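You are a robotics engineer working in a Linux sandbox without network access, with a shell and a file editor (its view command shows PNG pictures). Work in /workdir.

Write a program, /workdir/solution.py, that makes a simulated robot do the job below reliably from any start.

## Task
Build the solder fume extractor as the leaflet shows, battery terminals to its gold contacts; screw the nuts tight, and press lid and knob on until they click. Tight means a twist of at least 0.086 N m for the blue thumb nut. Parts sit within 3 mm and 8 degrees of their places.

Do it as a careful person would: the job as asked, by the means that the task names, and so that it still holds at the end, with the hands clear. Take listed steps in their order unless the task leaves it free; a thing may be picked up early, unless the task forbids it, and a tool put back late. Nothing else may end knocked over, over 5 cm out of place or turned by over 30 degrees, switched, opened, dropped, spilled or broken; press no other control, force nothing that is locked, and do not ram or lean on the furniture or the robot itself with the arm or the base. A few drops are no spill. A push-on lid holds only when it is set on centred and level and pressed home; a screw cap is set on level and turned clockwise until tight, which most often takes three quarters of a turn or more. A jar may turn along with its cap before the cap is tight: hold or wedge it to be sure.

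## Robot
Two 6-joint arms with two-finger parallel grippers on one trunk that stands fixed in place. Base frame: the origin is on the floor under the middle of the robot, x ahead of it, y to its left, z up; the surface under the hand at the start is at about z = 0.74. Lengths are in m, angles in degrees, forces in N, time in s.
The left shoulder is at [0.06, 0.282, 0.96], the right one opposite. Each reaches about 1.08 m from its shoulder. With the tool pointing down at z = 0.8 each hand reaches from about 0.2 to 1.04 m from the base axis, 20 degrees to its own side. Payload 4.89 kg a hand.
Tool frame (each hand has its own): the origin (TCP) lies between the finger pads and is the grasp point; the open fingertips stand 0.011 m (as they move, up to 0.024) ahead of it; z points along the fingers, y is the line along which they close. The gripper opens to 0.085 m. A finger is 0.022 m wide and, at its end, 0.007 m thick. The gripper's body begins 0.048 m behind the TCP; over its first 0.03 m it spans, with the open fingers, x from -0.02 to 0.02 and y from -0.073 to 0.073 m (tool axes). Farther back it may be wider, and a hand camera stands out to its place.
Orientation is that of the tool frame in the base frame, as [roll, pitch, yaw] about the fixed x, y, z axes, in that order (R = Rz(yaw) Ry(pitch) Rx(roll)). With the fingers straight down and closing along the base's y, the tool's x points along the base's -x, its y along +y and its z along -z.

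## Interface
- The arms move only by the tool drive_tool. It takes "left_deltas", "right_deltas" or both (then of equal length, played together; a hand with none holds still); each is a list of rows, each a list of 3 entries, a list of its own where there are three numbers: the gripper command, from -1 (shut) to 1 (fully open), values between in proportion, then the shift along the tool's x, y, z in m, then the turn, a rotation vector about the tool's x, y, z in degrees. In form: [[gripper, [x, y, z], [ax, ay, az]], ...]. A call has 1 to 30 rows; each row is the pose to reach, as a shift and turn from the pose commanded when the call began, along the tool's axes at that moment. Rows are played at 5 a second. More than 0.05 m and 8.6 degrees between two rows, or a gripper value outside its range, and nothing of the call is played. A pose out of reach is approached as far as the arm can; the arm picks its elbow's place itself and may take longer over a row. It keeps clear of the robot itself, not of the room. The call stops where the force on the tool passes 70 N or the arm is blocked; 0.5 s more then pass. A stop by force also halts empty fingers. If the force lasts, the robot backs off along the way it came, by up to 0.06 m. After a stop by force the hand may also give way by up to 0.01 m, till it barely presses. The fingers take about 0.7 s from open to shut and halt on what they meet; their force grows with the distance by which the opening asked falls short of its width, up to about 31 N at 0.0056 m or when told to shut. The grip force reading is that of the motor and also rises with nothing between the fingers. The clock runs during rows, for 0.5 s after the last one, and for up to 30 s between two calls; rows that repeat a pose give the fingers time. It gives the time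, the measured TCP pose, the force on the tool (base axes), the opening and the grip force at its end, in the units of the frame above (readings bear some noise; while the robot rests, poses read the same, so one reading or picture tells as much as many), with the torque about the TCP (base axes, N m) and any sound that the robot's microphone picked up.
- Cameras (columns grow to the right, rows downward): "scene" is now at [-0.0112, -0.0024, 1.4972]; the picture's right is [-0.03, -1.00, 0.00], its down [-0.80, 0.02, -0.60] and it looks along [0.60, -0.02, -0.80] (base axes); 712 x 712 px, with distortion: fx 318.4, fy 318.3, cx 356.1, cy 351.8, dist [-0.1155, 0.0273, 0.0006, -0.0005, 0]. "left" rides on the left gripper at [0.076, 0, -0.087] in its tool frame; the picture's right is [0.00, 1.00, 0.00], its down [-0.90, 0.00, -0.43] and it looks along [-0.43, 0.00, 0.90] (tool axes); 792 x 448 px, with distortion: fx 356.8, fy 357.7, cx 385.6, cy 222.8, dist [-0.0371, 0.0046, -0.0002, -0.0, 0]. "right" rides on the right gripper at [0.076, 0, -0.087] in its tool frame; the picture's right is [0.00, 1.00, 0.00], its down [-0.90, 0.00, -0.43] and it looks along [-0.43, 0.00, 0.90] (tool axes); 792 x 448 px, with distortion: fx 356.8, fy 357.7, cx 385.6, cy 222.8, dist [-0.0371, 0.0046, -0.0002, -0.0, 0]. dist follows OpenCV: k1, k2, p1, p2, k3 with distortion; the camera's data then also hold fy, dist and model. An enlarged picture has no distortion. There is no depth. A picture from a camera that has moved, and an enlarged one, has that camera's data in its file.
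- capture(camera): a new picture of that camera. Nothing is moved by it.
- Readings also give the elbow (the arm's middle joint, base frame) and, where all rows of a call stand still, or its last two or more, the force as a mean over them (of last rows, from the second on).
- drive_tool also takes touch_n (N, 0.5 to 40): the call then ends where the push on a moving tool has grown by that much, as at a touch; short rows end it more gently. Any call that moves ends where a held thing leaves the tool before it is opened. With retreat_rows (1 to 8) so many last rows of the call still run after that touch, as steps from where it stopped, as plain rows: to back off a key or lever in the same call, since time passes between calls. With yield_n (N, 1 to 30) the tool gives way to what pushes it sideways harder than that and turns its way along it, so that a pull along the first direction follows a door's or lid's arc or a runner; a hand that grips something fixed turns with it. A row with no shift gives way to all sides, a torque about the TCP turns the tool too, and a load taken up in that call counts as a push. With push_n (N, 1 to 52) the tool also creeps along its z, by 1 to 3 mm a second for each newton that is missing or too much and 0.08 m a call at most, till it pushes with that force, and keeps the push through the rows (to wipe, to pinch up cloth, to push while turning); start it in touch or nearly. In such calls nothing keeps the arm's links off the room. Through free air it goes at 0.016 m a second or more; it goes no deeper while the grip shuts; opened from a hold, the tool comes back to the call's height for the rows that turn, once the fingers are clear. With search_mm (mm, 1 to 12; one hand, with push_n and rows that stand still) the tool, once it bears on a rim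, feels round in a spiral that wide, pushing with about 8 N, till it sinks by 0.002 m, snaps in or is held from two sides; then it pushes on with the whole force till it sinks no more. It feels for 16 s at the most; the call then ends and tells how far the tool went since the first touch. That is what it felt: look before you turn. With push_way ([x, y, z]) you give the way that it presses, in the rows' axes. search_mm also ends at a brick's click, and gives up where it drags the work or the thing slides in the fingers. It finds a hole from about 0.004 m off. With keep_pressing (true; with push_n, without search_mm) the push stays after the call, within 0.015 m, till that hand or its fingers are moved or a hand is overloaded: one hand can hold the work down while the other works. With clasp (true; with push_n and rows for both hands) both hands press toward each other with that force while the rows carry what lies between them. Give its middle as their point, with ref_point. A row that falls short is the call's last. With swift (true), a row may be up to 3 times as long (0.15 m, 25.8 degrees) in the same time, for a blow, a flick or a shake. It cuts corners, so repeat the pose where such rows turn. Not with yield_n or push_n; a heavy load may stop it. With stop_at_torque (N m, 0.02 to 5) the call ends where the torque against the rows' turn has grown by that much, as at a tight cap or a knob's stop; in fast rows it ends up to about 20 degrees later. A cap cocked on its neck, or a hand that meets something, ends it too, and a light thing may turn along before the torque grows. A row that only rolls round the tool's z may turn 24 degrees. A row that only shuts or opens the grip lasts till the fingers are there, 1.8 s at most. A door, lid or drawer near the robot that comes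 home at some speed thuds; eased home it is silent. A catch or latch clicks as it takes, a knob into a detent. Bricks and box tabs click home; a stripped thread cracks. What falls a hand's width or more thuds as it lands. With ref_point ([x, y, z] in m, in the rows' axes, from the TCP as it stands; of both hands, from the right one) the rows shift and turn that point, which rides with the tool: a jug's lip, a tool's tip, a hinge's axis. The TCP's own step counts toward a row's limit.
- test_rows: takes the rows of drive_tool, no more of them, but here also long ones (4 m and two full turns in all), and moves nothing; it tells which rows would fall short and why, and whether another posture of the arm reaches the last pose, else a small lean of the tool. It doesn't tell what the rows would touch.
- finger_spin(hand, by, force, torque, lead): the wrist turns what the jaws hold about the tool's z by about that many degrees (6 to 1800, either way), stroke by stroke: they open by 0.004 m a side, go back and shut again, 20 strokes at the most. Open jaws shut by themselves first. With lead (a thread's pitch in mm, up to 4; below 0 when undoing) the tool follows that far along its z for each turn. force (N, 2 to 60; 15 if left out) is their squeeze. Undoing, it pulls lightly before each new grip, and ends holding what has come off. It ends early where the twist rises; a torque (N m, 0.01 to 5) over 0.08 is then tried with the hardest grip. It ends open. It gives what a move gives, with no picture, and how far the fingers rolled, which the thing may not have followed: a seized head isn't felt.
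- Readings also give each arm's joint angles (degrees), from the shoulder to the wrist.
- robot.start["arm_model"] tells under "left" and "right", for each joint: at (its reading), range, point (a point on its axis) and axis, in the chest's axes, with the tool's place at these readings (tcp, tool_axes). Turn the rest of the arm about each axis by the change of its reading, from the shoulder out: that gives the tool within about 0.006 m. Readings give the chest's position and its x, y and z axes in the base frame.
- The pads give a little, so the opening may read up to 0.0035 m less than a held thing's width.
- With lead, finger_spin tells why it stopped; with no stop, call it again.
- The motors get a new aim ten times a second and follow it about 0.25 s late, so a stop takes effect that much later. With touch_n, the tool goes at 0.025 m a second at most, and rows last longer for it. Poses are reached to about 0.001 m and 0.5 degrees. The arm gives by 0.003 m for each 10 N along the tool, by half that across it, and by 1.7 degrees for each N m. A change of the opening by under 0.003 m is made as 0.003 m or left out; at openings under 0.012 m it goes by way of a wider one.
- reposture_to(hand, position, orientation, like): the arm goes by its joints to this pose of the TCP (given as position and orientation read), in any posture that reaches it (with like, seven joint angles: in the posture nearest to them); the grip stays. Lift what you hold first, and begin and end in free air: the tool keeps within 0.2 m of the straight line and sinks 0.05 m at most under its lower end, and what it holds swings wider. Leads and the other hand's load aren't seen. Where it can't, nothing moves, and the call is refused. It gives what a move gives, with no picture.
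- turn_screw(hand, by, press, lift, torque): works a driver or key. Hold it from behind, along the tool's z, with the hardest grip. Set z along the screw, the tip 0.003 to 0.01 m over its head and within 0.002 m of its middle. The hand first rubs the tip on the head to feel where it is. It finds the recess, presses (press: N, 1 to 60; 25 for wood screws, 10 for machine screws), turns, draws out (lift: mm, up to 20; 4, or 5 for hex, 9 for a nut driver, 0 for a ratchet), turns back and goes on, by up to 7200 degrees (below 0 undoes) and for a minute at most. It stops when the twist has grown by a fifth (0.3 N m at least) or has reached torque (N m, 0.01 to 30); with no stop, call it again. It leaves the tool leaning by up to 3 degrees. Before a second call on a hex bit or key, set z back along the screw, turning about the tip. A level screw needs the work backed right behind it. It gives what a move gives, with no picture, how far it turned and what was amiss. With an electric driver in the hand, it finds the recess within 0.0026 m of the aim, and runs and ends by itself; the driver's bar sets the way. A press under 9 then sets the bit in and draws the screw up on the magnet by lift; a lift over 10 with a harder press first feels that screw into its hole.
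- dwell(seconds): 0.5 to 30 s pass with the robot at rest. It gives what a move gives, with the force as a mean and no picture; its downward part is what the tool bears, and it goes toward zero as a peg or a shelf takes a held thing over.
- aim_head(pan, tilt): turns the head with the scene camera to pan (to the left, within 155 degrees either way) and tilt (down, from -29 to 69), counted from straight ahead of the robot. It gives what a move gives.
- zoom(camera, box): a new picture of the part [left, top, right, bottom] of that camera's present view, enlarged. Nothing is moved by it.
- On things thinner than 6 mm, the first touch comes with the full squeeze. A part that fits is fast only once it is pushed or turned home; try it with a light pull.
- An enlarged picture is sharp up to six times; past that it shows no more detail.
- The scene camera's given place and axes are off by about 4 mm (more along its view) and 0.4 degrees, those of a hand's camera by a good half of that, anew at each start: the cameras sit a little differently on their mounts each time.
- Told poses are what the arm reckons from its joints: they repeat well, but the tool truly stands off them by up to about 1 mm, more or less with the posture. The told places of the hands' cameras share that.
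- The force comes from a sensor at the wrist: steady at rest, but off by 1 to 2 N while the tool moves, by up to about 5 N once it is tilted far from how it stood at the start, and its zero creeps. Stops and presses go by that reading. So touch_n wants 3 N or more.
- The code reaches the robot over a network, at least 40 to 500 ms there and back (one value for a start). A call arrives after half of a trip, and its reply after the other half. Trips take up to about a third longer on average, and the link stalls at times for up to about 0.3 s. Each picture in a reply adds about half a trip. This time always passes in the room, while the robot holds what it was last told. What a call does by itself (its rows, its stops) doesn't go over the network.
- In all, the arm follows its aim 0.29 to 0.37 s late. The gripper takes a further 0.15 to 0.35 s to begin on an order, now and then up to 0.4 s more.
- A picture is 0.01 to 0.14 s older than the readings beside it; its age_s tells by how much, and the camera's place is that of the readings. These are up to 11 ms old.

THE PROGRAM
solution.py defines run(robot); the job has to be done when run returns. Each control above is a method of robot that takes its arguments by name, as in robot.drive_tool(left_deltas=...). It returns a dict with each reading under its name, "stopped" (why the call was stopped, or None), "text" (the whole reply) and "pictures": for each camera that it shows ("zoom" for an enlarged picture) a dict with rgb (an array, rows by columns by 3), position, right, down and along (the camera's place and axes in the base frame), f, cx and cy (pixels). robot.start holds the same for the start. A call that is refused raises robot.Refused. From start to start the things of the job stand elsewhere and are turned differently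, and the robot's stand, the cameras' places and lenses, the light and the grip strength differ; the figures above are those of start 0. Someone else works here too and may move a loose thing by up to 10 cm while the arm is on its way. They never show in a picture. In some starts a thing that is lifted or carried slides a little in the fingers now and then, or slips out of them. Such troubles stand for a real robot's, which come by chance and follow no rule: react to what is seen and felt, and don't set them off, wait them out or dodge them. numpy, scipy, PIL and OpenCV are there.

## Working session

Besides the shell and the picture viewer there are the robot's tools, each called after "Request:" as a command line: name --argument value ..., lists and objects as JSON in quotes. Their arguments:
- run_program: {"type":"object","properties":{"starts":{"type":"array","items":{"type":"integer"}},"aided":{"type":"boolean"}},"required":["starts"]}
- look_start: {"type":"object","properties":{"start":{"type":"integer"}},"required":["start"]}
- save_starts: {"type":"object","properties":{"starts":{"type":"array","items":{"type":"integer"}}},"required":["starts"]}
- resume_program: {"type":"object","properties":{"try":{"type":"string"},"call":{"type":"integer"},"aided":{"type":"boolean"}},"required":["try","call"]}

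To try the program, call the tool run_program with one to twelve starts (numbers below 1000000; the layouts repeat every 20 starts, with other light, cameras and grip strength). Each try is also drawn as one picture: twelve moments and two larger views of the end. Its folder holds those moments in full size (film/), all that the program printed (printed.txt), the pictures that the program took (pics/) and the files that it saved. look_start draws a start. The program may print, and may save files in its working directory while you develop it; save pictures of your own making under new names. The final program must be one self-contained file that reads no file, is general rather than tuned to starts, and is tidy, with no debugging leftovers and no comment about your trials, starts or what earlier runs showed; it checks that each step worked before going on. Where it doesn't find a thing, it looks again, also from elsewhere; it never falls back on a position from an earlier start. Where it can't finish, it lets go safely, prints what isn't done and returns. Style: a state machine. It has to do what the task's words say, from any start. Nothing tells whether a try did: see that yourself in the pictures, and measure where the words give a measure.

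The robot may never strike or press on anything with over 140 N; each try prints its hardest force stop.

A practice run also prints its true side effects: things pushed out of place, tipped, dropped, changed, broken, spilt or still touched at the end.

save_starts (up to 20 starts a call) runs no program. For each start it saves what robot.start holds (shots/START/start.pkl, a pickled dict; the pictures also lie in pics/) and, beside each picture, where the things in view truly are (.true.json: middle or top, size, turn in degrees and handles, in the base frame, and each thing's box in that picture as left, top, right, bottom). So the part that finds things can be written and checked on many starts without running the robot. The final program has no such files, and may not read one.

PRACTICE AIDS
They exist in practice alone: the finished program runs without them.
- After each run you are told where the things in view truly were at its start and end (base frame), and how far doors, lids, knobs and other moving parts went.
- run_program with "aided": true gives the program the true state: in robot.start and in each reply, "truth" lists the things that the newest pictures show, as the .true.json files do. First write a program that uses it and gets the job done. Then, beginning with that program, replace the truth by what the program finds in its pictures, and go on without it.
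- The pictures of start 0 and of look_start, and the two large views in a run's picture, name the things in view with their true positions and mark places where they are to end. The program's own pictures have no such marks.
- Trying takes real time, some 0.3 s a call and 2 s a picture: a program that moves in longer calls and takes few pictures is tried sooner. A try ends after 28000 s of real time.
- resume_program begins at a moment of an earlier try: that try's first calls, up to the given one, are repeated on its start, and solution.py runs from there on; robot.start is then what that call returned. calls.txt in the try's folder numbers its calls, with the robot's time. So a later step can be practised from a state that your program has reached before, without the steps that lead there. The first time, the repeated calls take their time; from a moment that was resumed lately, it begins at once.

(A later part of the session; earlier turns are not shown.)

```bash
cd /workdir/dev; cat src/e_job.py
```

```text
# ---------------------------------------------------------------- the job

TRAY_FLOOR = TABLE + 4 * MM
LIKELY = 0.5            # the merit from which a find is believed
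SURE = 0.72             # the share of fitting edges from which a close look is trusted
FAIR = 0.62             # the same for the base or the held part, which can't be far off
SEATED = 0.8            # and for a part on its seat, among the base's own edges
FAINT = 0.3             # the merit from which a fallen part is suspected
CELL = 0.12             # the table is searched in squares of this size
LEDGES = [(45, 0, DECK), (STACK_X, 0, DECK), (STACK_X, 0, 50), (STACK_X, 0, 80)]    # to fall on, on the base
PATIENCE = 8            # setbacks that one step may have


class Job:
    """The state machine. Each state is a method that returns the next one."""

    def __init__(self, robot):
        self.robot = robot
        self.sounds = []
        self.hands = [Hand(robot, "left", self.sounds), Hand(robot, "right", self.sounds)]
        self.hand = self.hands[0]
        self.todo = list(STEPS)
        self.assembly = Part("base", base_shape(), "black", DECK, 92, 360)
        self.rigid = base_shape()   # the same, with the edges of the parts that are fixed on it
        self.base = None            # the base's pose
        self.base_lost = True       # whether that pose has to be found anew
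        self.leaflet = []           # its shape and pose, once it is found
        self.loose = []             # (part, pose) of the parts that lie about
        self.at = None              # the pose in which the present part last rested
        self.held = None            # its pose in the tool's frame while it is held
        self.goal = None            # the tool's pose for the grasp
        self.rest = None            # the part's axes, should it have to be set down on the table
        self.twist = 0.0            # how the part is to be turned on its seat
        self.begin_step()

    def begin_step(self):
        self.fallen = False         # whether the part may lie any way up
        self.placed = False         # whether the part has been let go on its seat
        self.home = False           # whether it has clicked or become tight
        self.setbacks = 0
        self.misses = 0             # tries in a row at which it didn't go on
        self.fixings = 0            # tries at screwing or pressing it home
        self.rightings = 0          # tries at setting it upright
        self.rolled = 0.0           # degrees by which it has been screwed on
        self.failed_grasps = []
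        self.mirages = []           # places where a closer look showed no such part
        self.tray = []              # shape and pose of a tray beside the fallen part

    @property
    def step(self):
        return self.todo[0]

    @property
    def part(self):
        return self.step.part

    @property
    def seat(self):
        return self.base @ pose(np.multiply(self.step.seat, MM))

    def run(self):
        state = self.survey
        while state:
            try:
                state = state()
            except (Trouble, self.robot.Refused) as trouble:
                print(f"{self.part.name}: {trouble}" if self.todo else trouble)
                self.setbacks += 1
                if self.setbacks > PATIENCE + 3:
                    break
                state = self.recover if self.todo and self.setbacks <= PATIENCE else self.finish
        print("Not done: " + ", ".join(step.part.name for step in self.todo) if self.todo
              else "The fume extractor is built.")

    # ---- finding things

    def head_sights(self):
        """Views of the table from the head camera, each with the middles of the cells that it shows."""
        for hand in sorted(self.hands, key=lambda hand: hand is not self.hand):
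            hand.park()
        self.robot.aim_head(pan=0, tilt=50)
        lens = self.robot.capture(camera="scene")["pictures"]["scene"]
        strips = [level([0.62, y, TABLE]) for y in (0.31, 0.07, -0.17, -0.41)]
        views = [View(zoom(self.robot, "scene", View(lens).project(around(strip, 240, 200, 0, 20)), lens))
                 for strip in strips]
        foot = find_leaflet(views)
        self.leaflet = [] if foot is None else [(leaflet_shape(), foot)]
        cells = [[x * CELL, y * CELL, 0] for x in range(-2, 3) for y in (-0.5, 0.5)]
        return [(view, apply(strip, cells)) for view, strip in zip(views, strips)]

    def hand_sights(self, spot, yaw=0):
        """The same from a hand's camera, of the table about a spot."""
        target = np.array([*spot[:2], TABLE])
        hand = self.reach_for(target)
        if hand.sign * target[1] < -0.2:
            return []
        hand.travel(self.vantage(target, yaw, 0.31))
        view = hand.look(around(level(target), 180, 180, 0, 20), self.load())
        return [(view, target + grid(CELL, 0.13, 0.13, 0))]

    def scouting(self):
        """Yields the hand cameras' sights of the table, from the base outward."""
        near = np.array([0.6, 0, TABLE]) if self.base is None else self.base[:3, 3]
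        for x, y, yaw in [(0, 0, 0), (0, 0.24, 0), (0, -0.24, 0), (-0.15, 0.12, 0), (-0.15, -0.12, 0),
                          (0.04, 0.1, 80), (0.04, -0.1, -80), (0, 0.42, 0), (0, -0.42, 0)]:
            yield self.hand_sights(near + [x, y, 0], yaw)

    def survey(self):
        """Finds the base and the loose parts with the head camera."""
        sights = self.head_sights()
        self.loose = []
        self.take_stock(sights)
        return self.resume() or self.scout

    def scout(self):
        """Looks from close by for what the head camera missed. A part that isn't found may have fallen over."""
        for sights in self.scouting():
            self.take_stock(sights)
            if self.resume():
                return self.resume()
        expect(not self.base_lost, "the base isn't in sight")
        self.at, self.fallen = self.base, True
        return self.seek

    def take_stock(self, sights):
        """Adds what is still missing to the things known."""
        if self.base_lost:
            finds = []
            for view, cells in sights:
                view.blockers += self.leaflet
                finds += search(view, self.assembly, cells, CELL, 1)
            merit, place = max(finds, key=lambda find: find[0], default=(0, None))
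            if merit < LIKELY:
                return
            self.base, self.base_lost = level([*place[:2, 3], TABLE], yaw_of(place)), False
        wanted = Counter(step.part for step in self.todo[self.held is not None or self.placed or self.fallen:])
        wanted.subtract(part for part, _ in self.loose)
        finds = []
        for view, cells in sights:
            view.blockers += [(self.assembly.shape, self.base), *self.leaflet]
            for part, count in (+wanted).items():
                finds += [(merit, part, place) for merit, place
                          in search(view, part, cells + UP * (TRAY_FLOOR - TABLE), CELL, count)]
        for merit, part, place in sorted(finds, key=lambda find: -find[0]):
            if merit > LIKELY and wanted[part] > 0 and self.vacant(part, place):
                self.loose.append((part, place))
                wanted[part] -= 1

    def vacant(self, part, place):
        """Whether a find lies neither on another known part nor where one was seen in error."""
        return (all(gap(place, at) > 0.3 * (part.width + other.width) * MM for other, at in self.loose)
                and all(gap(place, at) > 0.015 for at in self.mirages))

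    def resume(self):
        """The state to go on with if all that it needs has been found."""
        if self.base_lost:
            return None
        if self.held is not None:
            return self.set_down if self.fallen else self.carry
        if self.placed or self.fallen:
            return self.verify if self.placed else self.seek
        return self.approach if any(part is self.part for part, _ in self.loose) else None

    def use(self, hand):
        """Makes this hand the working one."""
        if hand is not self.hand:
            self.hand.park()
        self.hand = hand
        return hand

    def reach_for(self, target):
        """Gets a hand ready to look at a target: the working one, unless the other is much nearer."""
        if self.held is None:
            if self.hand.sign * target[1] < -0.15:
                self.use(self.hands[0 if target[1] > 0 else 1])
            self.hand.set_opening(FULL_OPENING)
        return self.hand

    def vantage(self, target, yaw, distance):
        """A pose from which the hand's camera sees a target; further off if there is no room so near."""
        tools = [self.hand.viewpoint(target, yaw, distance + more) for more in (0, 0.04, 0.08, 0.12, 0.16)]
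        return next((tool for tool in tools if self.clearance(tool, FULL_OPENING) > 0.008), tools[-1])

    def things(self, with_base=True):
        """Shapes and poses of all that is known on the table, but for the present part."""
        things = [(part.shape, place) for part, place in self.loose if place is not self.at]
        if with_base and self.base is not None:
            things.append((self.assembly.shape, self.base))
        return things + self.leaflet + self.tray

    def load(self):
        """The part in the fingers, if any, as a thing in the camera's way."""
        return [] if self.held is None else [(self.part.shape, self.hand.pose @ self.held)]

    def see_base(self, reach=5 * MM, close_view=None):
        """Measures the base from where the hand is. Gives whether it is there."""
        view = self.hand.look(around(self.base, 95, 55, DECK, 70),
                              self.load() or [(self.part.shape, self.seat)])
        guess = level([*self.base[:2, 3], TABLE], yaw_of(self.base))
        place, share = locate(view, self.rigid, guess, reach, 4, (4, 4, 0.5, 0, 0, 3))
        self.base_lost = share < FAIR
        if not self.base_lost:
            views = [view] if close_view is None else [view, close_view]
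            self.base, _ = refine(views, self.rigid, place, (0.5, 0.5, 0.3, 0, 0, 0.3), 0.8 * MM)
        return not self.base_lost

    def calibrate(self):
        """Learns how the hand's camera sits on its mount, from five looks at the base."""
        hand, sightings, freedom = self.hand, [], (5, 5, 5, 0.5, 0.5, 3)
        hand.set_opening(FULL_OPENING)
        for yaw, distance, aside in ((0, 0.29, 0.07), (75, 0.27, 0), (-75, 0.27, 0), (0, 0.29, -0.07),
                                     (0, 0.24, 0)):
            hand.travel(hand.viewpoint(self.base[:3, 3] + [0, aside, 0.04], yaw, distance))
            view = hand.look(around(self.base, 105, 62, DECK, 50))
            place, share = best_of(locate(view, self.rigid, view.deeper(self.base, rise), 0.02, 4, freedom)
                                   for rise in (0, -4, 4))
            self.base_lost = share < FAIR
            expect(not self.base_lost, "the base isn't where it was")
            sightings.append((view, place))
            self.base = level([*place[:2, 3], TABLE], yaw_of(place))
        mount_error, miss = calibrate(sightings)
        expect(miss < 2.5 * MM, "the looks at the base disagree")
        hand.mount_error = mount_error
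        return self.approach

    # ---- planning

    def clearance(self, tool, opening, with_base=True):
        """How near the hand comes to the things about it at this pose."""
        points = apply(tool, hand_points(opening))
        return min([1.0] + [shape.distance(apply(inverse(place), points)).min()
                            for shape, place in self.things(with_base)])

    def awkwardness(self, hand, tool, clearance):
        """A cost: least with the camera on the robot's side and with room about the hand."""
        if abs(hand.wrist_angle(tool)) > WRIST_RANGE or hand.sign * tool[1, 3] < -0.28:
            return 1000.0
        return abs(yaw_of(tool)) / 90 + max(0.0, 5 * MM - clearance) / MM

    def doubt(self, tool):
        """A cost for being like a grasp that has failed."""
        return 6 * sum(abs(tool[:3, 1] @ failed[:3, 1]) > 0.9 and gap(tool, failed) < 0.02
                       for failed in self.failed_grasps)

    def placement(self, hand, held):
        """The cost of the best way to turn the part on its seat, and that turn in degrees."""
        part, options = self.part, []
        first = 0 if part.symmetry else -yaw_of(inverse(held))
        for yaw in first + np.arange(0, 360, part.lanes):
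            tool = self.seat @ level(0, yaw) @ inverse(held)
            room = self.clearance(tool, (part.width + 8) * MM, with_base=False)
            options.append((self.awkwardness(hand, tool, room), yaw))
        return min(options)

    def grasp_pose(self, yaw):
        part = self.part
        spot = apply(self.at, UP * part.tips * MM) + UP * finger_reach(part.width * MM)
        return downward(spot, yaw)

    def choose_grasp(self):
        """The hand, its heading and the fingers' opening that suit both picking and placing."""
        part, options = self.part, []
        yaws = np.arange(-180, 180, 15)
        if part.symmetry:
            yaws = yaw_of(self.at) + np.arange(0, 360, min(part.symmetry, 180))
        for hand, yaw in product(self.hands, yaws):
            tool = self.grasp_pose(yaw)
            cost = self.placement(hand, inverse(tool) @ self.at)[0]
            cost += 3 * (hand.sign * (self.at[1, 3] - self.base[1, 3]) < 0) - (hand is self.hand)
            cost += self.doubt(tool)
            for slack, thrift in ((14, 0), (7, 1)):
                opening = (part.width + slack) * MM
                extra = self.awkwardness(hand, tool, self.clearance(tool, opening))
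                options.append((cost + extra + thrift, hand, yaw, opening))
        return min(options, key=lambda option: option[0])[1:]

    # ---- fetching a part

    def approach(self):
        """Goes over the part and looks round for it: it may have been moved meanwhile."""
        part = self.part
        self.at = min((place for kind, place in self.loose if kind is part), key=lambda place: place[0, 3])
        hand = self.use(self.choose_grasp()[0])
        if hand.mount_error is None:
            return self.calibrate
        hand.set_opening(FULL_OPENING)
        hand.travel(self.vantage(self.at[:3, 3], 0, 0.28))
        view = hand.look(around(level(self.at[:3, 3]), 125, 125, 0, 10),
                         [(self.assembly.shape, self.base), *self.leaflet])
        guess = self.forget()
        for cells, size in ((guess[None, :3, 3], 0.04), (guess[:3, 3] + grid(0.09, 0.1, 0.1, 0), 0.09)):
            for merit, place in search(view, part, cells, size, 1):
                if merit > LIKELY and self.vacant(part, place):
                    self.at = place
                    self.loose.append((part, place))
                    return self.measure
        self.mirages.append(guess)
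        raise Trouble("it isn't where it was")
< truncated lines 299-380 >
...  """How many mm above the table the held part's underside is."""
        return ((self.hand.pose @ self.held)[2, 3] - self.base[2, 3]) / MM

    def carry(self):
        """Takes the part to a place high over its seat and finds the base from there."""
        hand = self.hand
        self.twist = self.placement(hand, self.held)[1]
        hand.travel(self.over_seat(135))
        self.check_hold()
        expect(self.see_base(reach=0.015), "the base isn't where it was")
        return self.align

    def align(self):
        """Brings the part just over its guide, measuring part and base from the same place."""
        hand, hover = self.hand, self.part.entry + 8
        hand.move(self.over_seat(max(self.height(), hover)))
        for _ in range(4):
            touched = hand.feel(self.over_seat(hover), 5 * MM)
            if touched:
                hand.move(shifted(hand.pose, UP * 0.008))
            close_view = self.see_held()
            expect(close_view, "it doesn't sit in the fingers as it should")
            expect(self.see_base(close_view=close_view), "the base isn't where it was")
            if gap(hand.pose, self.over_seat(hover)) < 4 * MM and not touched:
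                return self.insert
        raise Trouble("it doesn't keep still over its seat")

    def insert(self):
        """Lowers the part by feel; where it catches on its guide, eases it on."""
        hand, step, entry = self.hand, self.step, self.part.entry
        rest = step.seat[2] + step.proud
        if hand.feel(self.over_seat(entry + 2), 2 * MM):
            return self.retry
        hand.settle(self.over_seat(entry + 2), 0.35 * MM)
        for _ in range(4):
            touched = self.sink(entry - 5, MM) or self.sink(rest + 3, 3 * MM) or self.sink(step.seat[2] - 5, MM)
            self.check_hold()
            caught = self.height()
            if not touched or caught < rest + 2:
                return self.press if step.fixing == "press" else self.release
            hand.push(8, 4)
            if self.height() > caught - 1.5 and self.misses:
                hand.push(8, 3, search_mm=3)
            hand.relax()
            if self.height() > caught - 1.5:
                break
        return self.retry

    def sink(self, height, stride):
        """Lowers the part to this height, unless it touches before. Gives whether it did."""
        drop = (self.height() - height) * MM
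        return drop > 0 and self.hand.feel(shifted(self.hand.pose, -UP * drop), stride)

    def retry(self):
        """Lifts a part that didn't go on, to line it up again."""
        self.misses += 1
        self.hand.move(shifted(self.hand.pose, UP * (self.part.entry + 8 - self.height()) * MM), stride=0.005)
        expect(self.misses <= 3, "it doesn't go on")
        return self.align

    def press(self):
        """Pushes the held part home till it clicks."""
        if self.misses:
            self.hand.push(PRESS[0], 3, search_mm=3)
        self.push_home()
        if not self.home and self.see_held() and self.height() > self.part.entry - 3:
            return self.retry
        return self.release

    def push_home(self):
        for force in PRESS:
            if not self.hand.heard("snap", "click"):
                self.hand.push(force, 8)
        self.hand.relax()
        self.home = self.hand.heard("snap", "click")

    def release(self):
        hand = self.hand
        hand.work_fingers((self.part.width + 8) * MM)
        self.at, self.held, self.placed = hand.pose @ self.held, None, True
        hand.move(hand.above(hand.pose, max(0.875, hand.pose[2, 3] + 0.03)), stride=0.015)
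        return self.verify

    def seat_views(self):
        """Yields close views of the seat from one side after another, with the base measured anew."""
        hand = self.hand
        for yaw in (None, 0, 70, -70):
            if yaw is not None:
                hand.set_opening(FULL_OPENING)
                hand.travel(hand.viewpoint(self.seat[:3, 3], yaw, 0.21))
            elif gap(hand.pose, self.seat) > 0.02:
                continue
            if self.see_base(reach=8 * MM):
                yield hand.look(self.part.corners(self.seat, 12), [(self.assembly.shape, self.base)])

    def see_placed(self, view):
        """Measures the part at its seat. Gives whether it is there."""
        part = self.part
        swing, play = 3 if part.symmetry else 0, 0.1 if part is NUT else 1
        fits = [locate(view, part.shape, shifted(self.seat, UP * rise * MM), play * 2 * MM, swing,
                       (play, play, 4, 1, 1, swing)) for rise in (0, 4, 9)]
        place, share = best_of(fits, self.seat)
        if share < SEATED or likeness(view, part.shape, part.colour, place) < FAINT:
            return False
        self.at = place
        return True

    def sits(self):
        """Whether the part was last seen fit to stay on its seat, or to be screwed or pressed home."""
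        off, symmetry = inverse(self.seat) @ self.at, self.part.symmetry
        slack = 2.0 if self.step.fixing == "lay" else 3.5
        skew = max(tilt_of(off), abs(wrap(yaw_of(off), symmetry)) if symmetry else 0)
        return max(gap(off, pose()) / MM, off[2, 3] / MM - self.step.proud, skew / 2) < slack

    def verify(self):
        """Looks whether the part sits as it should, and sends for what is still to be done to it."""
        step, part = self.step, self.part
        self.placed = any(map(self.see_placed, self.seat_views())) or self.home
        self.fallen = not self.placed
        expect(self.placed, "it isn't on its seat")
        if not (self.home or step.fixing == "lay" and self.sits()):
            self.fixings += 1
            expect(self.fixings <= 5, "it doesn't go home")
            if not self.sits():
                return self.reclaim
            return self.screw if step.fixing == "screw" else self.tamp
        self.assembly.shape.cover(part.shape, step.seat, with_edges=False)
        self.rigid.cover(part.shape, step.seat, with_edges=step.fixing != "lay")
        self.todo.pop(0)
        self.begin_step()
        return (self.resume() or self.survey) if self.todo else self.finish

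    def screw(self):
        """Takes the nut on its stud and turns it down till it is tight."""
        hand, opening = self.hand, (NUT.width + 9) * MM
        rise = max(0.0, self.step.proud - PITCH * self.rolled / 360) + NUT.tips + 0.5
        goal = downward(self.seat[:3, 3] + UP * (rise * MM + finger_reach(NUT.width * MM)), 90)
        hand.set_opening(opening)
        hand.move(shifted(goal, UP * 0.025))
        expect(not hand.feel(goal, 3 * MM), "a finger met something on the way down")
        hand.settle(goal, 0.35 * MM)
        for _ in range(3):
            reply = self.robot.finger_spin(hand=hand.side, by=1440, force=15, torque=NUT_TORQUE, lead=PITCH)
            stopped = hand.read(reply)
            self.rolled += reply["fingers rolled"]
            if stopped:
                break
        self.home = "torque" in (stopped or "") and self.rolled > LEAST_TURN
        hand.work_fingers(opening)
        hand.move(shifted(hand.pose, UP * 0.03), stride=0.015)
        hand.move(downward(hand.pose[:3, 3], 0))
        return self.verify

    def tamp(self):
        """Presses a part that is on, but not home, with the tips of the shut fingers."""
        hand = self.hand
        spot = apply(self.at, UP * self.part.height * MM) + UP * finger_reach(0)
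        goal = downward(spot, wrap(yaw_of(self.base), 180))
        hand.set_opening(0)
        hand.travel(shifted(goal, UP * 0.015))
        hand.feel(shifted(goal, -UP * 0.005), MM)
        self.push_home()
        hand.move(hand.above(hand.pose, 0.875), stride=0.015)
        hand.work_fingers(FULL_OPENING)
        return self.verify

    # ---- righting a part that has fallen

    def lookouts(self):
        """Yields sights of the table: of where the part was lost, of all of it, then piece by piece."""
        yield self.hand_sights(self.at[:3, 3])
        yield self.head_sights()
        yield from self.scouting()

    def suspects(self):
        """Yields what may be the fallen part, each as the view that shows it and a pose."""
        shape, tried = self.part.shape, []
        step = max(2 * MM, shape.extent() / 11)
        cell = grid(step, CELL / 2, CELL / 2, 0) + UP * shape.cores[0][2:4].min()
        for sights in self.lookouts():
            finds = []
            for view, cells in sights:
                view.blockers += self.things()
                for middle in (*cells, *apply(self.base, MM * np.array(LEDGES))):
                    place, merit = search_fallen([view], self.part, middle + cell, step, range(0, 181, 30))
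                    if merit > FAINT:
                        finds.append((merit - 2 * gap(place, self.at), view, place))
            for _, view, place in sorted(finds, key=lambda find: -find[0])[:3]:
                if all(np.linalg.norm(place[:3, 3] - at) > 0.015 for at in tried):
                    tried.append(place[:3, 3])
                    yield view, place

    def examine(self, first_view, guess):
        """Looks closely at a suspect from the two sides that show it best. Gives its pose and merit."""
        shape, back = self.part.shape, inverse(self.base)
        middle = pose(apply(guess, shape.middle()))
        hand = self.reach_for(middle[:3, 3])
        if hand.mount_error is None:
            self.calibrate()
        step, size = max(1.5 * MM, shape.extent() / 12), shape.extent() / MM + 15
        line = [first_view.deeper(middle, rise) for rise in np.arange(-30, 31, step / MM)]
        line = [spot for spot in line if spot[2, 3] > TABLE]
        frame = np.vstack([around(end, size, size, 0, 0) for end in (line[0], line[-1])])

        def cost(tool):
            eye = (back @ tool @ hand.mount)[:3, 3]
            hidden = self.assembly.shape.hides(apply(back @ guess, shape.skin()), eye, 0)
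            return 5 * hidden.mean() + self.awkwardness(hand, tool, 1)

        views = []
        tools = [self.vantage(middle[:3, 3], yaw, 0.23) for yaw in (0, 70, -70, 135, -135)]
        for tool in sorted(tools, key=cost)[:2]:
            hand.travel(tool)
            views.append(hand.look(frame, self.things()))
        spots = np.vstack([apply(spot, grid(step, 0.013, 0.013, 0)) for spot in line])
        hunch = UP + self.at[:3, 2] * [6, 6, 0]     # strong if it was just laid on its side
        return search_fallen(views, self.part, spots, step, range(0, 181, 15), hunch)

    def see_tray(self):
        """Looks whether the rim of a tray is near the part."""
        self.tray, spot = [], np.array([*self.at[:2, 3], TABLE])
        view = self.hand.look(around(level(spot), 150, 150, 0, 10), self.things())
        rough = [locate(view, TRAY, level(spot + [x, y, 0]), 0.07, 9, (10, 10, 0, 0, 0, 4))[0]
                 for x, y in product((-0.07, 0.07), repeat=2)]
        fits = [locate(view, TRAY, place, 0.01, 3, (3, 3, 0, 0, 0, 2))[0] for place in rough]
        place, score = best_of((place, contrast(view, TRAY, place)[1]) for place in fits)
        if score > SURE:
            self.tray = [(TRAY, place)]

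    def seek(self):
        """Finds the fallen part and how it lies: on its seat, or anywhere about."""
        view = next(self.seat_views(), None)
        expect(view, "the base isn't where it was")
        if not self.see_placed(view):
            finds = (self.examine(*suspect) for suspect in self.suspects())
            self.at = next((place for place, merit in finds if merit > LIKELY), None)
            if self.at is None:
                print(f"{self.part.name}: it is nowhere to be seen")
                return self.finish
            self.see_tray()
        return self.verify if self.sits() and (self.step.fixing != "lay" or self.setbacks < 3) else self.reclaim

    def reclaim(self):
        """Goes for a part that was found out of its place."""
        self.placed, self.fallen = False, tilt_of(self.at) > 4
        if self.fallen:
            return self.pick_up
        self.at = level(self.at[:3, 3], yaw_of(self.at))
        self.loose.append((self.part, self.at))
        return self.measure

    def pick_up(self):
        """Takes the fallen part in the way that brings it nearest to standing upright."""
        self.rightings += 1
        expect(self.rightings <= 7, "it doesn't stay upright")
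        options = []
        for cost, tool, width, rest in righting_grasps(self.part, self.at):
            room = self.clearance(tool, width + 10 * MM)
            for hand in self.hands:
                extra = self.doubt(tool) + 1.5 * self.awkwardness(hand, tool, room) - (hand is self.hand)
                options.append((cost + extra, hand, tool, width, rest))
        _, hand, tool, width, self.rest = min(options, key=lambda option: option[0])
        self.use(hand).set_opening(width + 10 * MM)
        hand.travel(shifted(tool @ pose([0, 0, -0.04]), UP * 0.02))
        self.take(tool, width, FINGER_DEPTH)
        return self.set_down

    def set_down(self):
        """Sets the held part on the bare table in front of the base."""
        hand, shape = self.hand, self.part.shape
        axes = turn([0, 0, 90 * hand.sign]) @ self.rest
        offset = [*(-axes @ shape.middle())[:2], -(shape.rims[:, :3] @ axes[2]).min()]
        goals = [pose(self.base[:3, 3] + [x, y, 0] + offset, axes) @ inverse(self.held)
                 for x, y in product((-0.19, -0.16), (0, 0.06, -0.06))]
        goal = max(goals, key=lambda tool: min(self.clearance(tool, FULL_OPENING), 0.01))
        hand.travel(shifted(goal, UP * 0.04))
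        self.check_hold()
        if not hand.feel(shifted(goal, UP * 0.005), 3 * MM):
            hand.feel(shifted(goal, -UP * 0.008), MM)
        hand.work_fingers(hand.width + 14 * MM)
        self.at, self.held = goal @ self.held, None
        hand.move(shifted(hand.pose @ pose([0, 0, -0.05]), UP * 0.01), stride=0.01)
        return self.seek

    # ---- setbacks and the end

    def recover(self):
        """Backs off after a setback and picks up the work from what is known."""
        hand = self.hand
        if self.held is not None and not hand.holds():
            self.at, self.held, self.fallen = hand.pose @ self.held, None, True
        if self.held is None:
            hand.work_fingers(hand.opening + 8 * MM)
        elif not self.base_lost and self.setbacks > 1:
            self.fallen = True
        hand.move(hand.above(hand.pose), stride=0.015)
        near_by = self.base_lost and self.base is not None and self.setbacks % 2
        return self.resume() or (self.scout if near_by else self.survey)

    def finish(self):
        """Puts down what is still held and takes the hands away."""
        if self.held is not None and self.hand.holds():
            self.set_down()
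        for hand in sorted(self.hands, key=lambda hand: hand is not self.hand):
            hand.park()
        return None


def run(robot):
    Job(robot).run()
```

```bash
cd /workdir/dev; sed -n 295,385p src/e_job.py; cat src/d_hand.py
```

```text
                    self.loose.append((part, place))
                    return self.measure
        self.mirages.append(guess)
        raise Trouble("it isn't where it was")

    def forget(self):
        """Strikes the part that is being fetched from the loose ones. Gives where it was."""
        self.loose = [(part, place) for part, place in self.loose if place is not self.at]
        return self.at

    def measure(self):
        """Measures the part from right above the grasp."""
        part = self.part
        hand, yaw, opening = self.choose_grasp()
        if self.use(hand).mount_error is None:
            return self.calibrate
        hand.set_opening(opening)
        hand.travel(shifted(self.grasp_pose(yaw), UP * 0.045))
        view = hand.look(part.corners(self.at, 14), [(self.assembly.shape, self.base)])
        swing = 4 if part.symmetry else 0
        fits = [locate(view, part.shape, view.deeper(self.at, rise), 4 * MM, swing, (3, 3, 3, 0, 0, swing))
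                for rise in (0, -4, 4)]
        place, share = best_of(fits, self.at)
        guess = self.forget()
        if share < SURE:
            self.mirages.append(guess)
            raise Trouble("a close look doesn't show it")
        self.at = place
        self.loose.append((part, place))
        self.goal = self.grasp_pose(yaw + (wrap(yaw_of(place) - yaw, 90) if part.symmetry else 0))
        return self.grasp

    def grasp(self):
        part = self.part
        self.rest = turn([0, 0, yaw_of(self.at) - yaw_of(self.goal)])
        self.take(self.goal, part.width * MM, (part.height - part.tips) * MM)
        return self.carry

    def take(self, goal, width, depth):
        """Feels the fingers down by the depth to the goal, grips the part and lifts it."""
        hand = self.hand
        hand.move(goal @ pose([0, 0, -depth - 8 * MM]))
        self.failed_grasps.append(goal)
        hand.feel(goal, 3 * MM)
        expect(hand.pose[2, 3] < goal[2, 3] + 3 * MM, "a finger met something on the way down")
        hand.settle(goal, 0.6 * MM)
        hand.seize(width)
        expect(hand.holds(), "the fingers didn't close on it")
        self.failed_grasps.pop()
        self.held = inverse(hand.pose) @ self.forget()
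        self.misses = 0
        self.sounds.clear()
        hand.move(shifted(hand.pose, UP * 0.03), stride=0.01)

    def check_hold(self):
        expect(self.hand.holds(), "it has left the fingers")

    def see_held(self):
        """Measures how the part sits in the fingers, where it may have slid. Gives the view, or None."""
        hand, part = self.hand, self.part
        self.check_hold()
        view = hand.look(part.corners(hand.pose @ self.held, 9))
        guess, swing = hand.pose @ self.held, 2 if part.symmetry else 0
        fits = [locate(view, part.shape, view.deeper(guess, rise), 2 * MM, swing, (2, 2, 2, 0.15, 0.15, swing))
                for rise in (0, -2.5, 2.5)]
        if best_of(fits)[1] < 0.9:
            shifts = grid(1.2 * MM, 0.008, 0.0025, 0.018) @ hand.pose[:3, :3].T
            turns = grid(4, 0, 24, 0) @ hand.pose[:3, :3].T
            fits += [refine([view], part.shape, start, (3, 3, 3, 3, 3, swing), 2 * MM)
                     for _, start in ranked([view], part.shape, guess, shifts, turns, 1.2 * MM, 6, 2 * MM)]
        place, share = best_of(fits, guess)
        if share < FAIR:
            return None
        self.held = inverse(hand.pose) @ place
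        view.blockers.append((part.shape, place))
        return view

    # ---- putting it on

    def over_seat(self, height):
        """The tool's pose that has the part's underside so many mm above the table, over its seat."""
        spot = MM * np.array([*self.step.seat[:2], height])
        return self.base @ level(spot, self.twist) @ inverse(self.held)

    def height(self):
        """How many mm above the table the held part's underside is."""
        return ((self.hand.pose @ self.held)[2, 3] - self.base[2, 3]) / MM

    def carry(self):
        """Takes the part to a place high over its seat and finds the base from there."""
        hand = self.hand
# -------------------------------------------------------------- the hands

FULL_OPENING = 0.0852
TRAVEL_HEIGHT = 0.91
FINGER_DEPTH = 0.028    # how far a part may reach in between the fingers
WRIST_RANGE = 170       # degrees to either side of the arm's plane


class Trouble(Exception):
    """A step didn't work out as planned."""


def expect(fact, otherwise):
    if not fact:
        raise Trouble(otherwise)


def finger_reach(opening):
    """How far the fingertips stand ahead of the TCP; they swing forward as they close."""
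    return 0.0572 * np.sqrt(1 - (opening / 0.1143 - 0.103) ** 2) - 0.0328


def finger_shape(opening):
    """The two fingers with their links, in the tool's frame."""
    inner, tip = opening / 2 / MM, finger_reach(opening) / MM
    shape = Shape()
    for side in (-1, 1):
        shape.core(11, 4.5, 0, tip - 38, tip, (0, side * (inner + 4)))
        shape.core(14, 12, 0, tip - 45, tip - 18, (0, side * (inner + 15)))
        shape.core(20, 23, 0, -70, tip - 37, (0, side * (inner + 23)))
    return shape


def hand_points(opening):
    """Points round the fingers, the gripper's body and the camera, in the tool's frame."""
    shape = finger_shape(opening).core(45, 45, 40, -200, -78).core(22, 25, 0, -120, -68, (76, 0))
    rings = [(outline(half_x, half_y, radius, 6)[0] + (x, y), z)
             for x, y, half_x, half_y, radius, *heights in np.array(shape.cores) / MM for z in heights]
    return MM * np.vstack([np.column_stack([ring, np.full(len(ring), z)]) for ring, z in rings])


def righting_grasps(part, place):
    """Yields grasps on a fallen part after which it can be set down on a face, at best on its underside.

    Each is a cost, the tool's pose, the width gripped, and the part's axes when it is set down by
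    a tool that closes along y.
    """
    shape = part.shape
    topple = 14 if np.ptp(shape.cores[0][5:]) < 6 * MM else 0   # too thin to stand on its side
    spins = [0] if part.symmetry else np.arange(0, 90, 15) - np.degrees(np.arctan2(place[2, 1], place[2, 0]))
    for face, spin, lean in product(Rotation.create_group("O").as_matrix(), spins, range(-20, 71, 5)):
        rest = turn([0, -topple * face[0, 2], 0]) @ face @ turn([0, 0, spin])
        across, _, along = axes = (downward(0, 0)[:3, :3] @ turn([0, lean, 0])).T
        up = rest @ place[2, :3]
        slant = np.degrees(np.arccos(np.clip(-along @ up, -1, 1)))
        if slant > 35:
            continue
        points, middle = shape.rims[:, :3] @ rest.T, rest @ shape.middle()
        sides = points[points[:, 2] > points[:, 2].min() + 4 * MM, 1]
        width = np.ptp(sides)
        deepest = ((points - middle) @ along).min() + FINGER_DEPTH
        for aside, past in ((0, 9), (0, 3), (6, 7), (-6, 7)):
            tip = middle + across * aside * MM + along * min(past * MM, deepest)
            for normal, room in ((UP, 4 * MM), (up, 2 * MM)):
                corner = tip @ normal - 11 * MM * abs(across @ normal) - (width / 2 + 13 * MM) * abs(normal[1])
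                tip = tip + normal * max(0.0, (points @ normal).min() + room - corner)
            tip[1] = middle[1] = (sides.min() + sides.max()) / 2
            miss = np.linalg.norm(tip - middle - along * min(9 * MM, deepest)) / MM
            cost = 10 * (1 - face[2, 2]) + (lean / 45) ** 2 + (slant / 30) ** 2 + (miss / 6) ** 2
            tool = pose(tip - along * finger_reach(width), axes.T)
            yield cost, place @ pose(axes=rest.T) @ tool, width, rest


def zoom(robot, camera, pixels, lens):
    """Enlarges the smallest part of a camera's view that holds these pixels."""
    size = np.array(lens["rgb"].shape[1::-1])
    low, high = np.clip(pixels.min(0), 0, size), np.clip(pixels.max(0), 0, size)
    half = size * np.clip(((high - low) / size).max(), 1 / 6, 1) / 2
    middle = np.clip((low + high) / 2, half, size - half)
    box = [int(round(v)) for v in (*(middle - half), *(middle + half))]
    return robot.zoom(camera=camera, box=box)["pictures"]["zoom"]


class Hand:
    """One arm with its gripper and camera, driven by poses in the base frame."""

    def __init__(self, robot, side, sounds):
        self.robot, self.side, self.sounds = robot, side, sounds
        self.sign = 1 if side == "left" else -1
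        self.grip = 1.0
        self.width = 0.0    # of the thing last seized
        self.mount_error = None
        self.read(robot.dwell(seconds=0.5))
        self.lens = robot.capture(camera=side)["pictures"][side]
        self.mount = inverse(self.pose) @ View(self.lens).told

    def read(self, reply):
        """Takes in a reply's readings. Gives why the call was stopped, or None."""
        axes = Rotation.from_euler("xyz", reply[f"{self.side}_orientation"], degrees=True)
        self.pose = pose(reply[f"{self.side}_position"], axes.as_matrix())
        self.opening = reply[f"{self.side}_opening"]
        self.sounds += [line for line in reply["text"].splitlines() if line.startswith("heard")]
        return reply["stopped"]

    def heard(self, *words):
        return any(word in sound for sound in self.sounds for word in words)

    def heading(self, position):
        """Which way the arm's plane points when the tool hangs at this position."""
        ahead, aside = position[0] - 0.06, position[1] - self.sign * 0.42
        return np.degrees(np.arctan2(aside, ahead) + self.sign * np.arcsin(0.1335 / np.hypot(ahead, aside)))

    def wrist_angle(self, tool):
        return wrap(yaw_of(tool) - self.heading(tool[:3, 3]))

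    def play(self, path, **options):
        """Drives through a list of poses. Gives why it was stopped, or None."""
        for first in range(0, len(path), 30):
            steps = [inverse(self.pose) @ goal for goal in path[first:first + 30]]
            rows = [[self.grip, step[:3, 3].tolist(), turn_of(step[:3, :3]).tolist()] for step in steps]
            stopped = self.read(self.robot.drive_tool(**{f"{self.side}_deltas": rows}, **options))
            if stopped:
                return stopped
        return None

    def line(self, start, goal, stride):
        """Poses along a straight line; the wrist turns the way that its joint allows."""
        yaws = [self.heading(p[:3, 3]) + self.wrist_angle(p) for p in (start, goal)]
        leans = [turn_of(downward(0, yaw)[:3, :3].T @ p[:3, :3]) for yaw, p in zip(yaws, (start, goal))]
        swing = abs(yaws[1] - yaws[0]) + np.linalg.norm(leans[1] - leans[0])
        count = int(max(np.linalg.norm(goal[:3, 3] - start[:3, 3]) / stride, swing / 8.0)) + 1
        path = []
        for share in np.arange(1, count + 1) / count:
            step = downward(start[:3, 3] + share * (goal[:3, 3] - start[:3, 3]),
                            yaws[0] + share * (yaws[1] - yaws[0]))
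            path.append(step @ pose(axes=turn(leans[0] + share * (leans[1] - leans[0]))))
        return path

    def move(self, *goals, stride=0.03):
        """Goes through free air from goal to goal."""
        for route in (goals, goals[-1:]):
            path, start = [], self.pose
            for goal in route:
                path += self.line(start, goal, stride)
                start = goal
            stopped = self.play(path + path[-1:])
            expect(not stopped, f"the {self.side} hand was stopped: {stopped}")
            if np.linalg.norm(self.pose[:3, 3] - start[:3, 3]) < 3 * MM:
                return
        raise Trouble(f"the {self.side} hand doesn't get there")

    def above(self, tool, height=TRAVEL_HEIGHT):
        return shifted(tool, UP * max(height - tool[2, 3], 0))

    def travel(self, goal):
        """Goes up, across above everything on the table, and down to the goal."""
        corners = [self.above(p) for p in (self.pose, goal) if p[2, 3] < TRAVEL_HEIGHT - MM]
        self.move(*corners, goal)

    def settle(self, goal, tolerance):
        """Corrects the last fractions of a millimetre, which the joints' friction leaves."""
        for _ in range(5):
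            shift = goal[:3, 3] - self.pose[:3, 3]
            swing = turn_of(goal[:3, :3] @ self.pose[:3, :3].T)
            if np.linalg.norm(shift[:2]) < tolerance and abs(swing[2]) < 0.4:
                return
            self.play([nudged(self.pose, 0.65 * np.array([*shift, *np.radians(swing)]))])

    def feel(self, goal, stride):
        """Goes toward a pose till it touches something. Gives whether it did."""
        return self.play(self.line(self.pose, goal, stride), touch_n=4) is not None

    def push(self, force, rows, **options):
        """Presses along the tool for so many rows; the push lasts after the call."""
        self.play([self.pose] * rows, push_n=force, **options)

    def relax(self):
        self.push(2, 8)

    def set_opening(self, opening):
        """Sets what the fingers are told from the next move on."""
        self.grip = float(np.clip(2 * opening / FULL_OPENING - 1, -1, 1))

    def work_fingers(self, opening):
        self.set_opening(opening)
        self.play([self.pose] * 3)

    def seize(self, width):
        self.width = width
        self.work_fingers(width - 10 * MM)

    def holds(self):
        """Whether the fingers are still halted by the thing that they seized."""
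        told = (self.grip + 1) / 2 * FULL_OPENING
        return abs(self.opening - self.width) < 4 * MM and self.opening > told + 4 * MM

    def look(self, points, blockers=()):
        """An enlarged picture that takes in these points."""
        local = apply(inverse(self.pose @ self.mount), points)
        pixels = self.lens["f"] * local[:, :2] / np.maximum(local[:, 2:], 0.02)
        picture = zoom(self.robot, self.side, pixels + [self.lens["cx"], self.lens["cy"]], self.lens)
        view = View(picture, self.mount_error, blockers)
        self.pose = view.told @ inverse(self.mount)
        view.blockers.append((finger_shape(self.opening), self.pose))
        return view

    def viewpoint(self, target, yaw, distance, angle=25):
        """The pose from which the camera sees a target at this distance and angle off the vertical."""
        axes = downward(0, yaw)[:3, :3]
        ray = np.array([-np.sin(np.radians(angle)), 0, np.cos(np.radians(angle))])
        return pose(target - axes @ (self.mount[:3, 3] + distance * ray), axes)

    def park(self):
        """Gets out of the way of the other hand and of the head camera."""
        goal = downward([0.48, self.sign * 0.46, 1.02], 0)
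        if gap(self.pose, goal) > 0.01:
            self.travel(goal)
```

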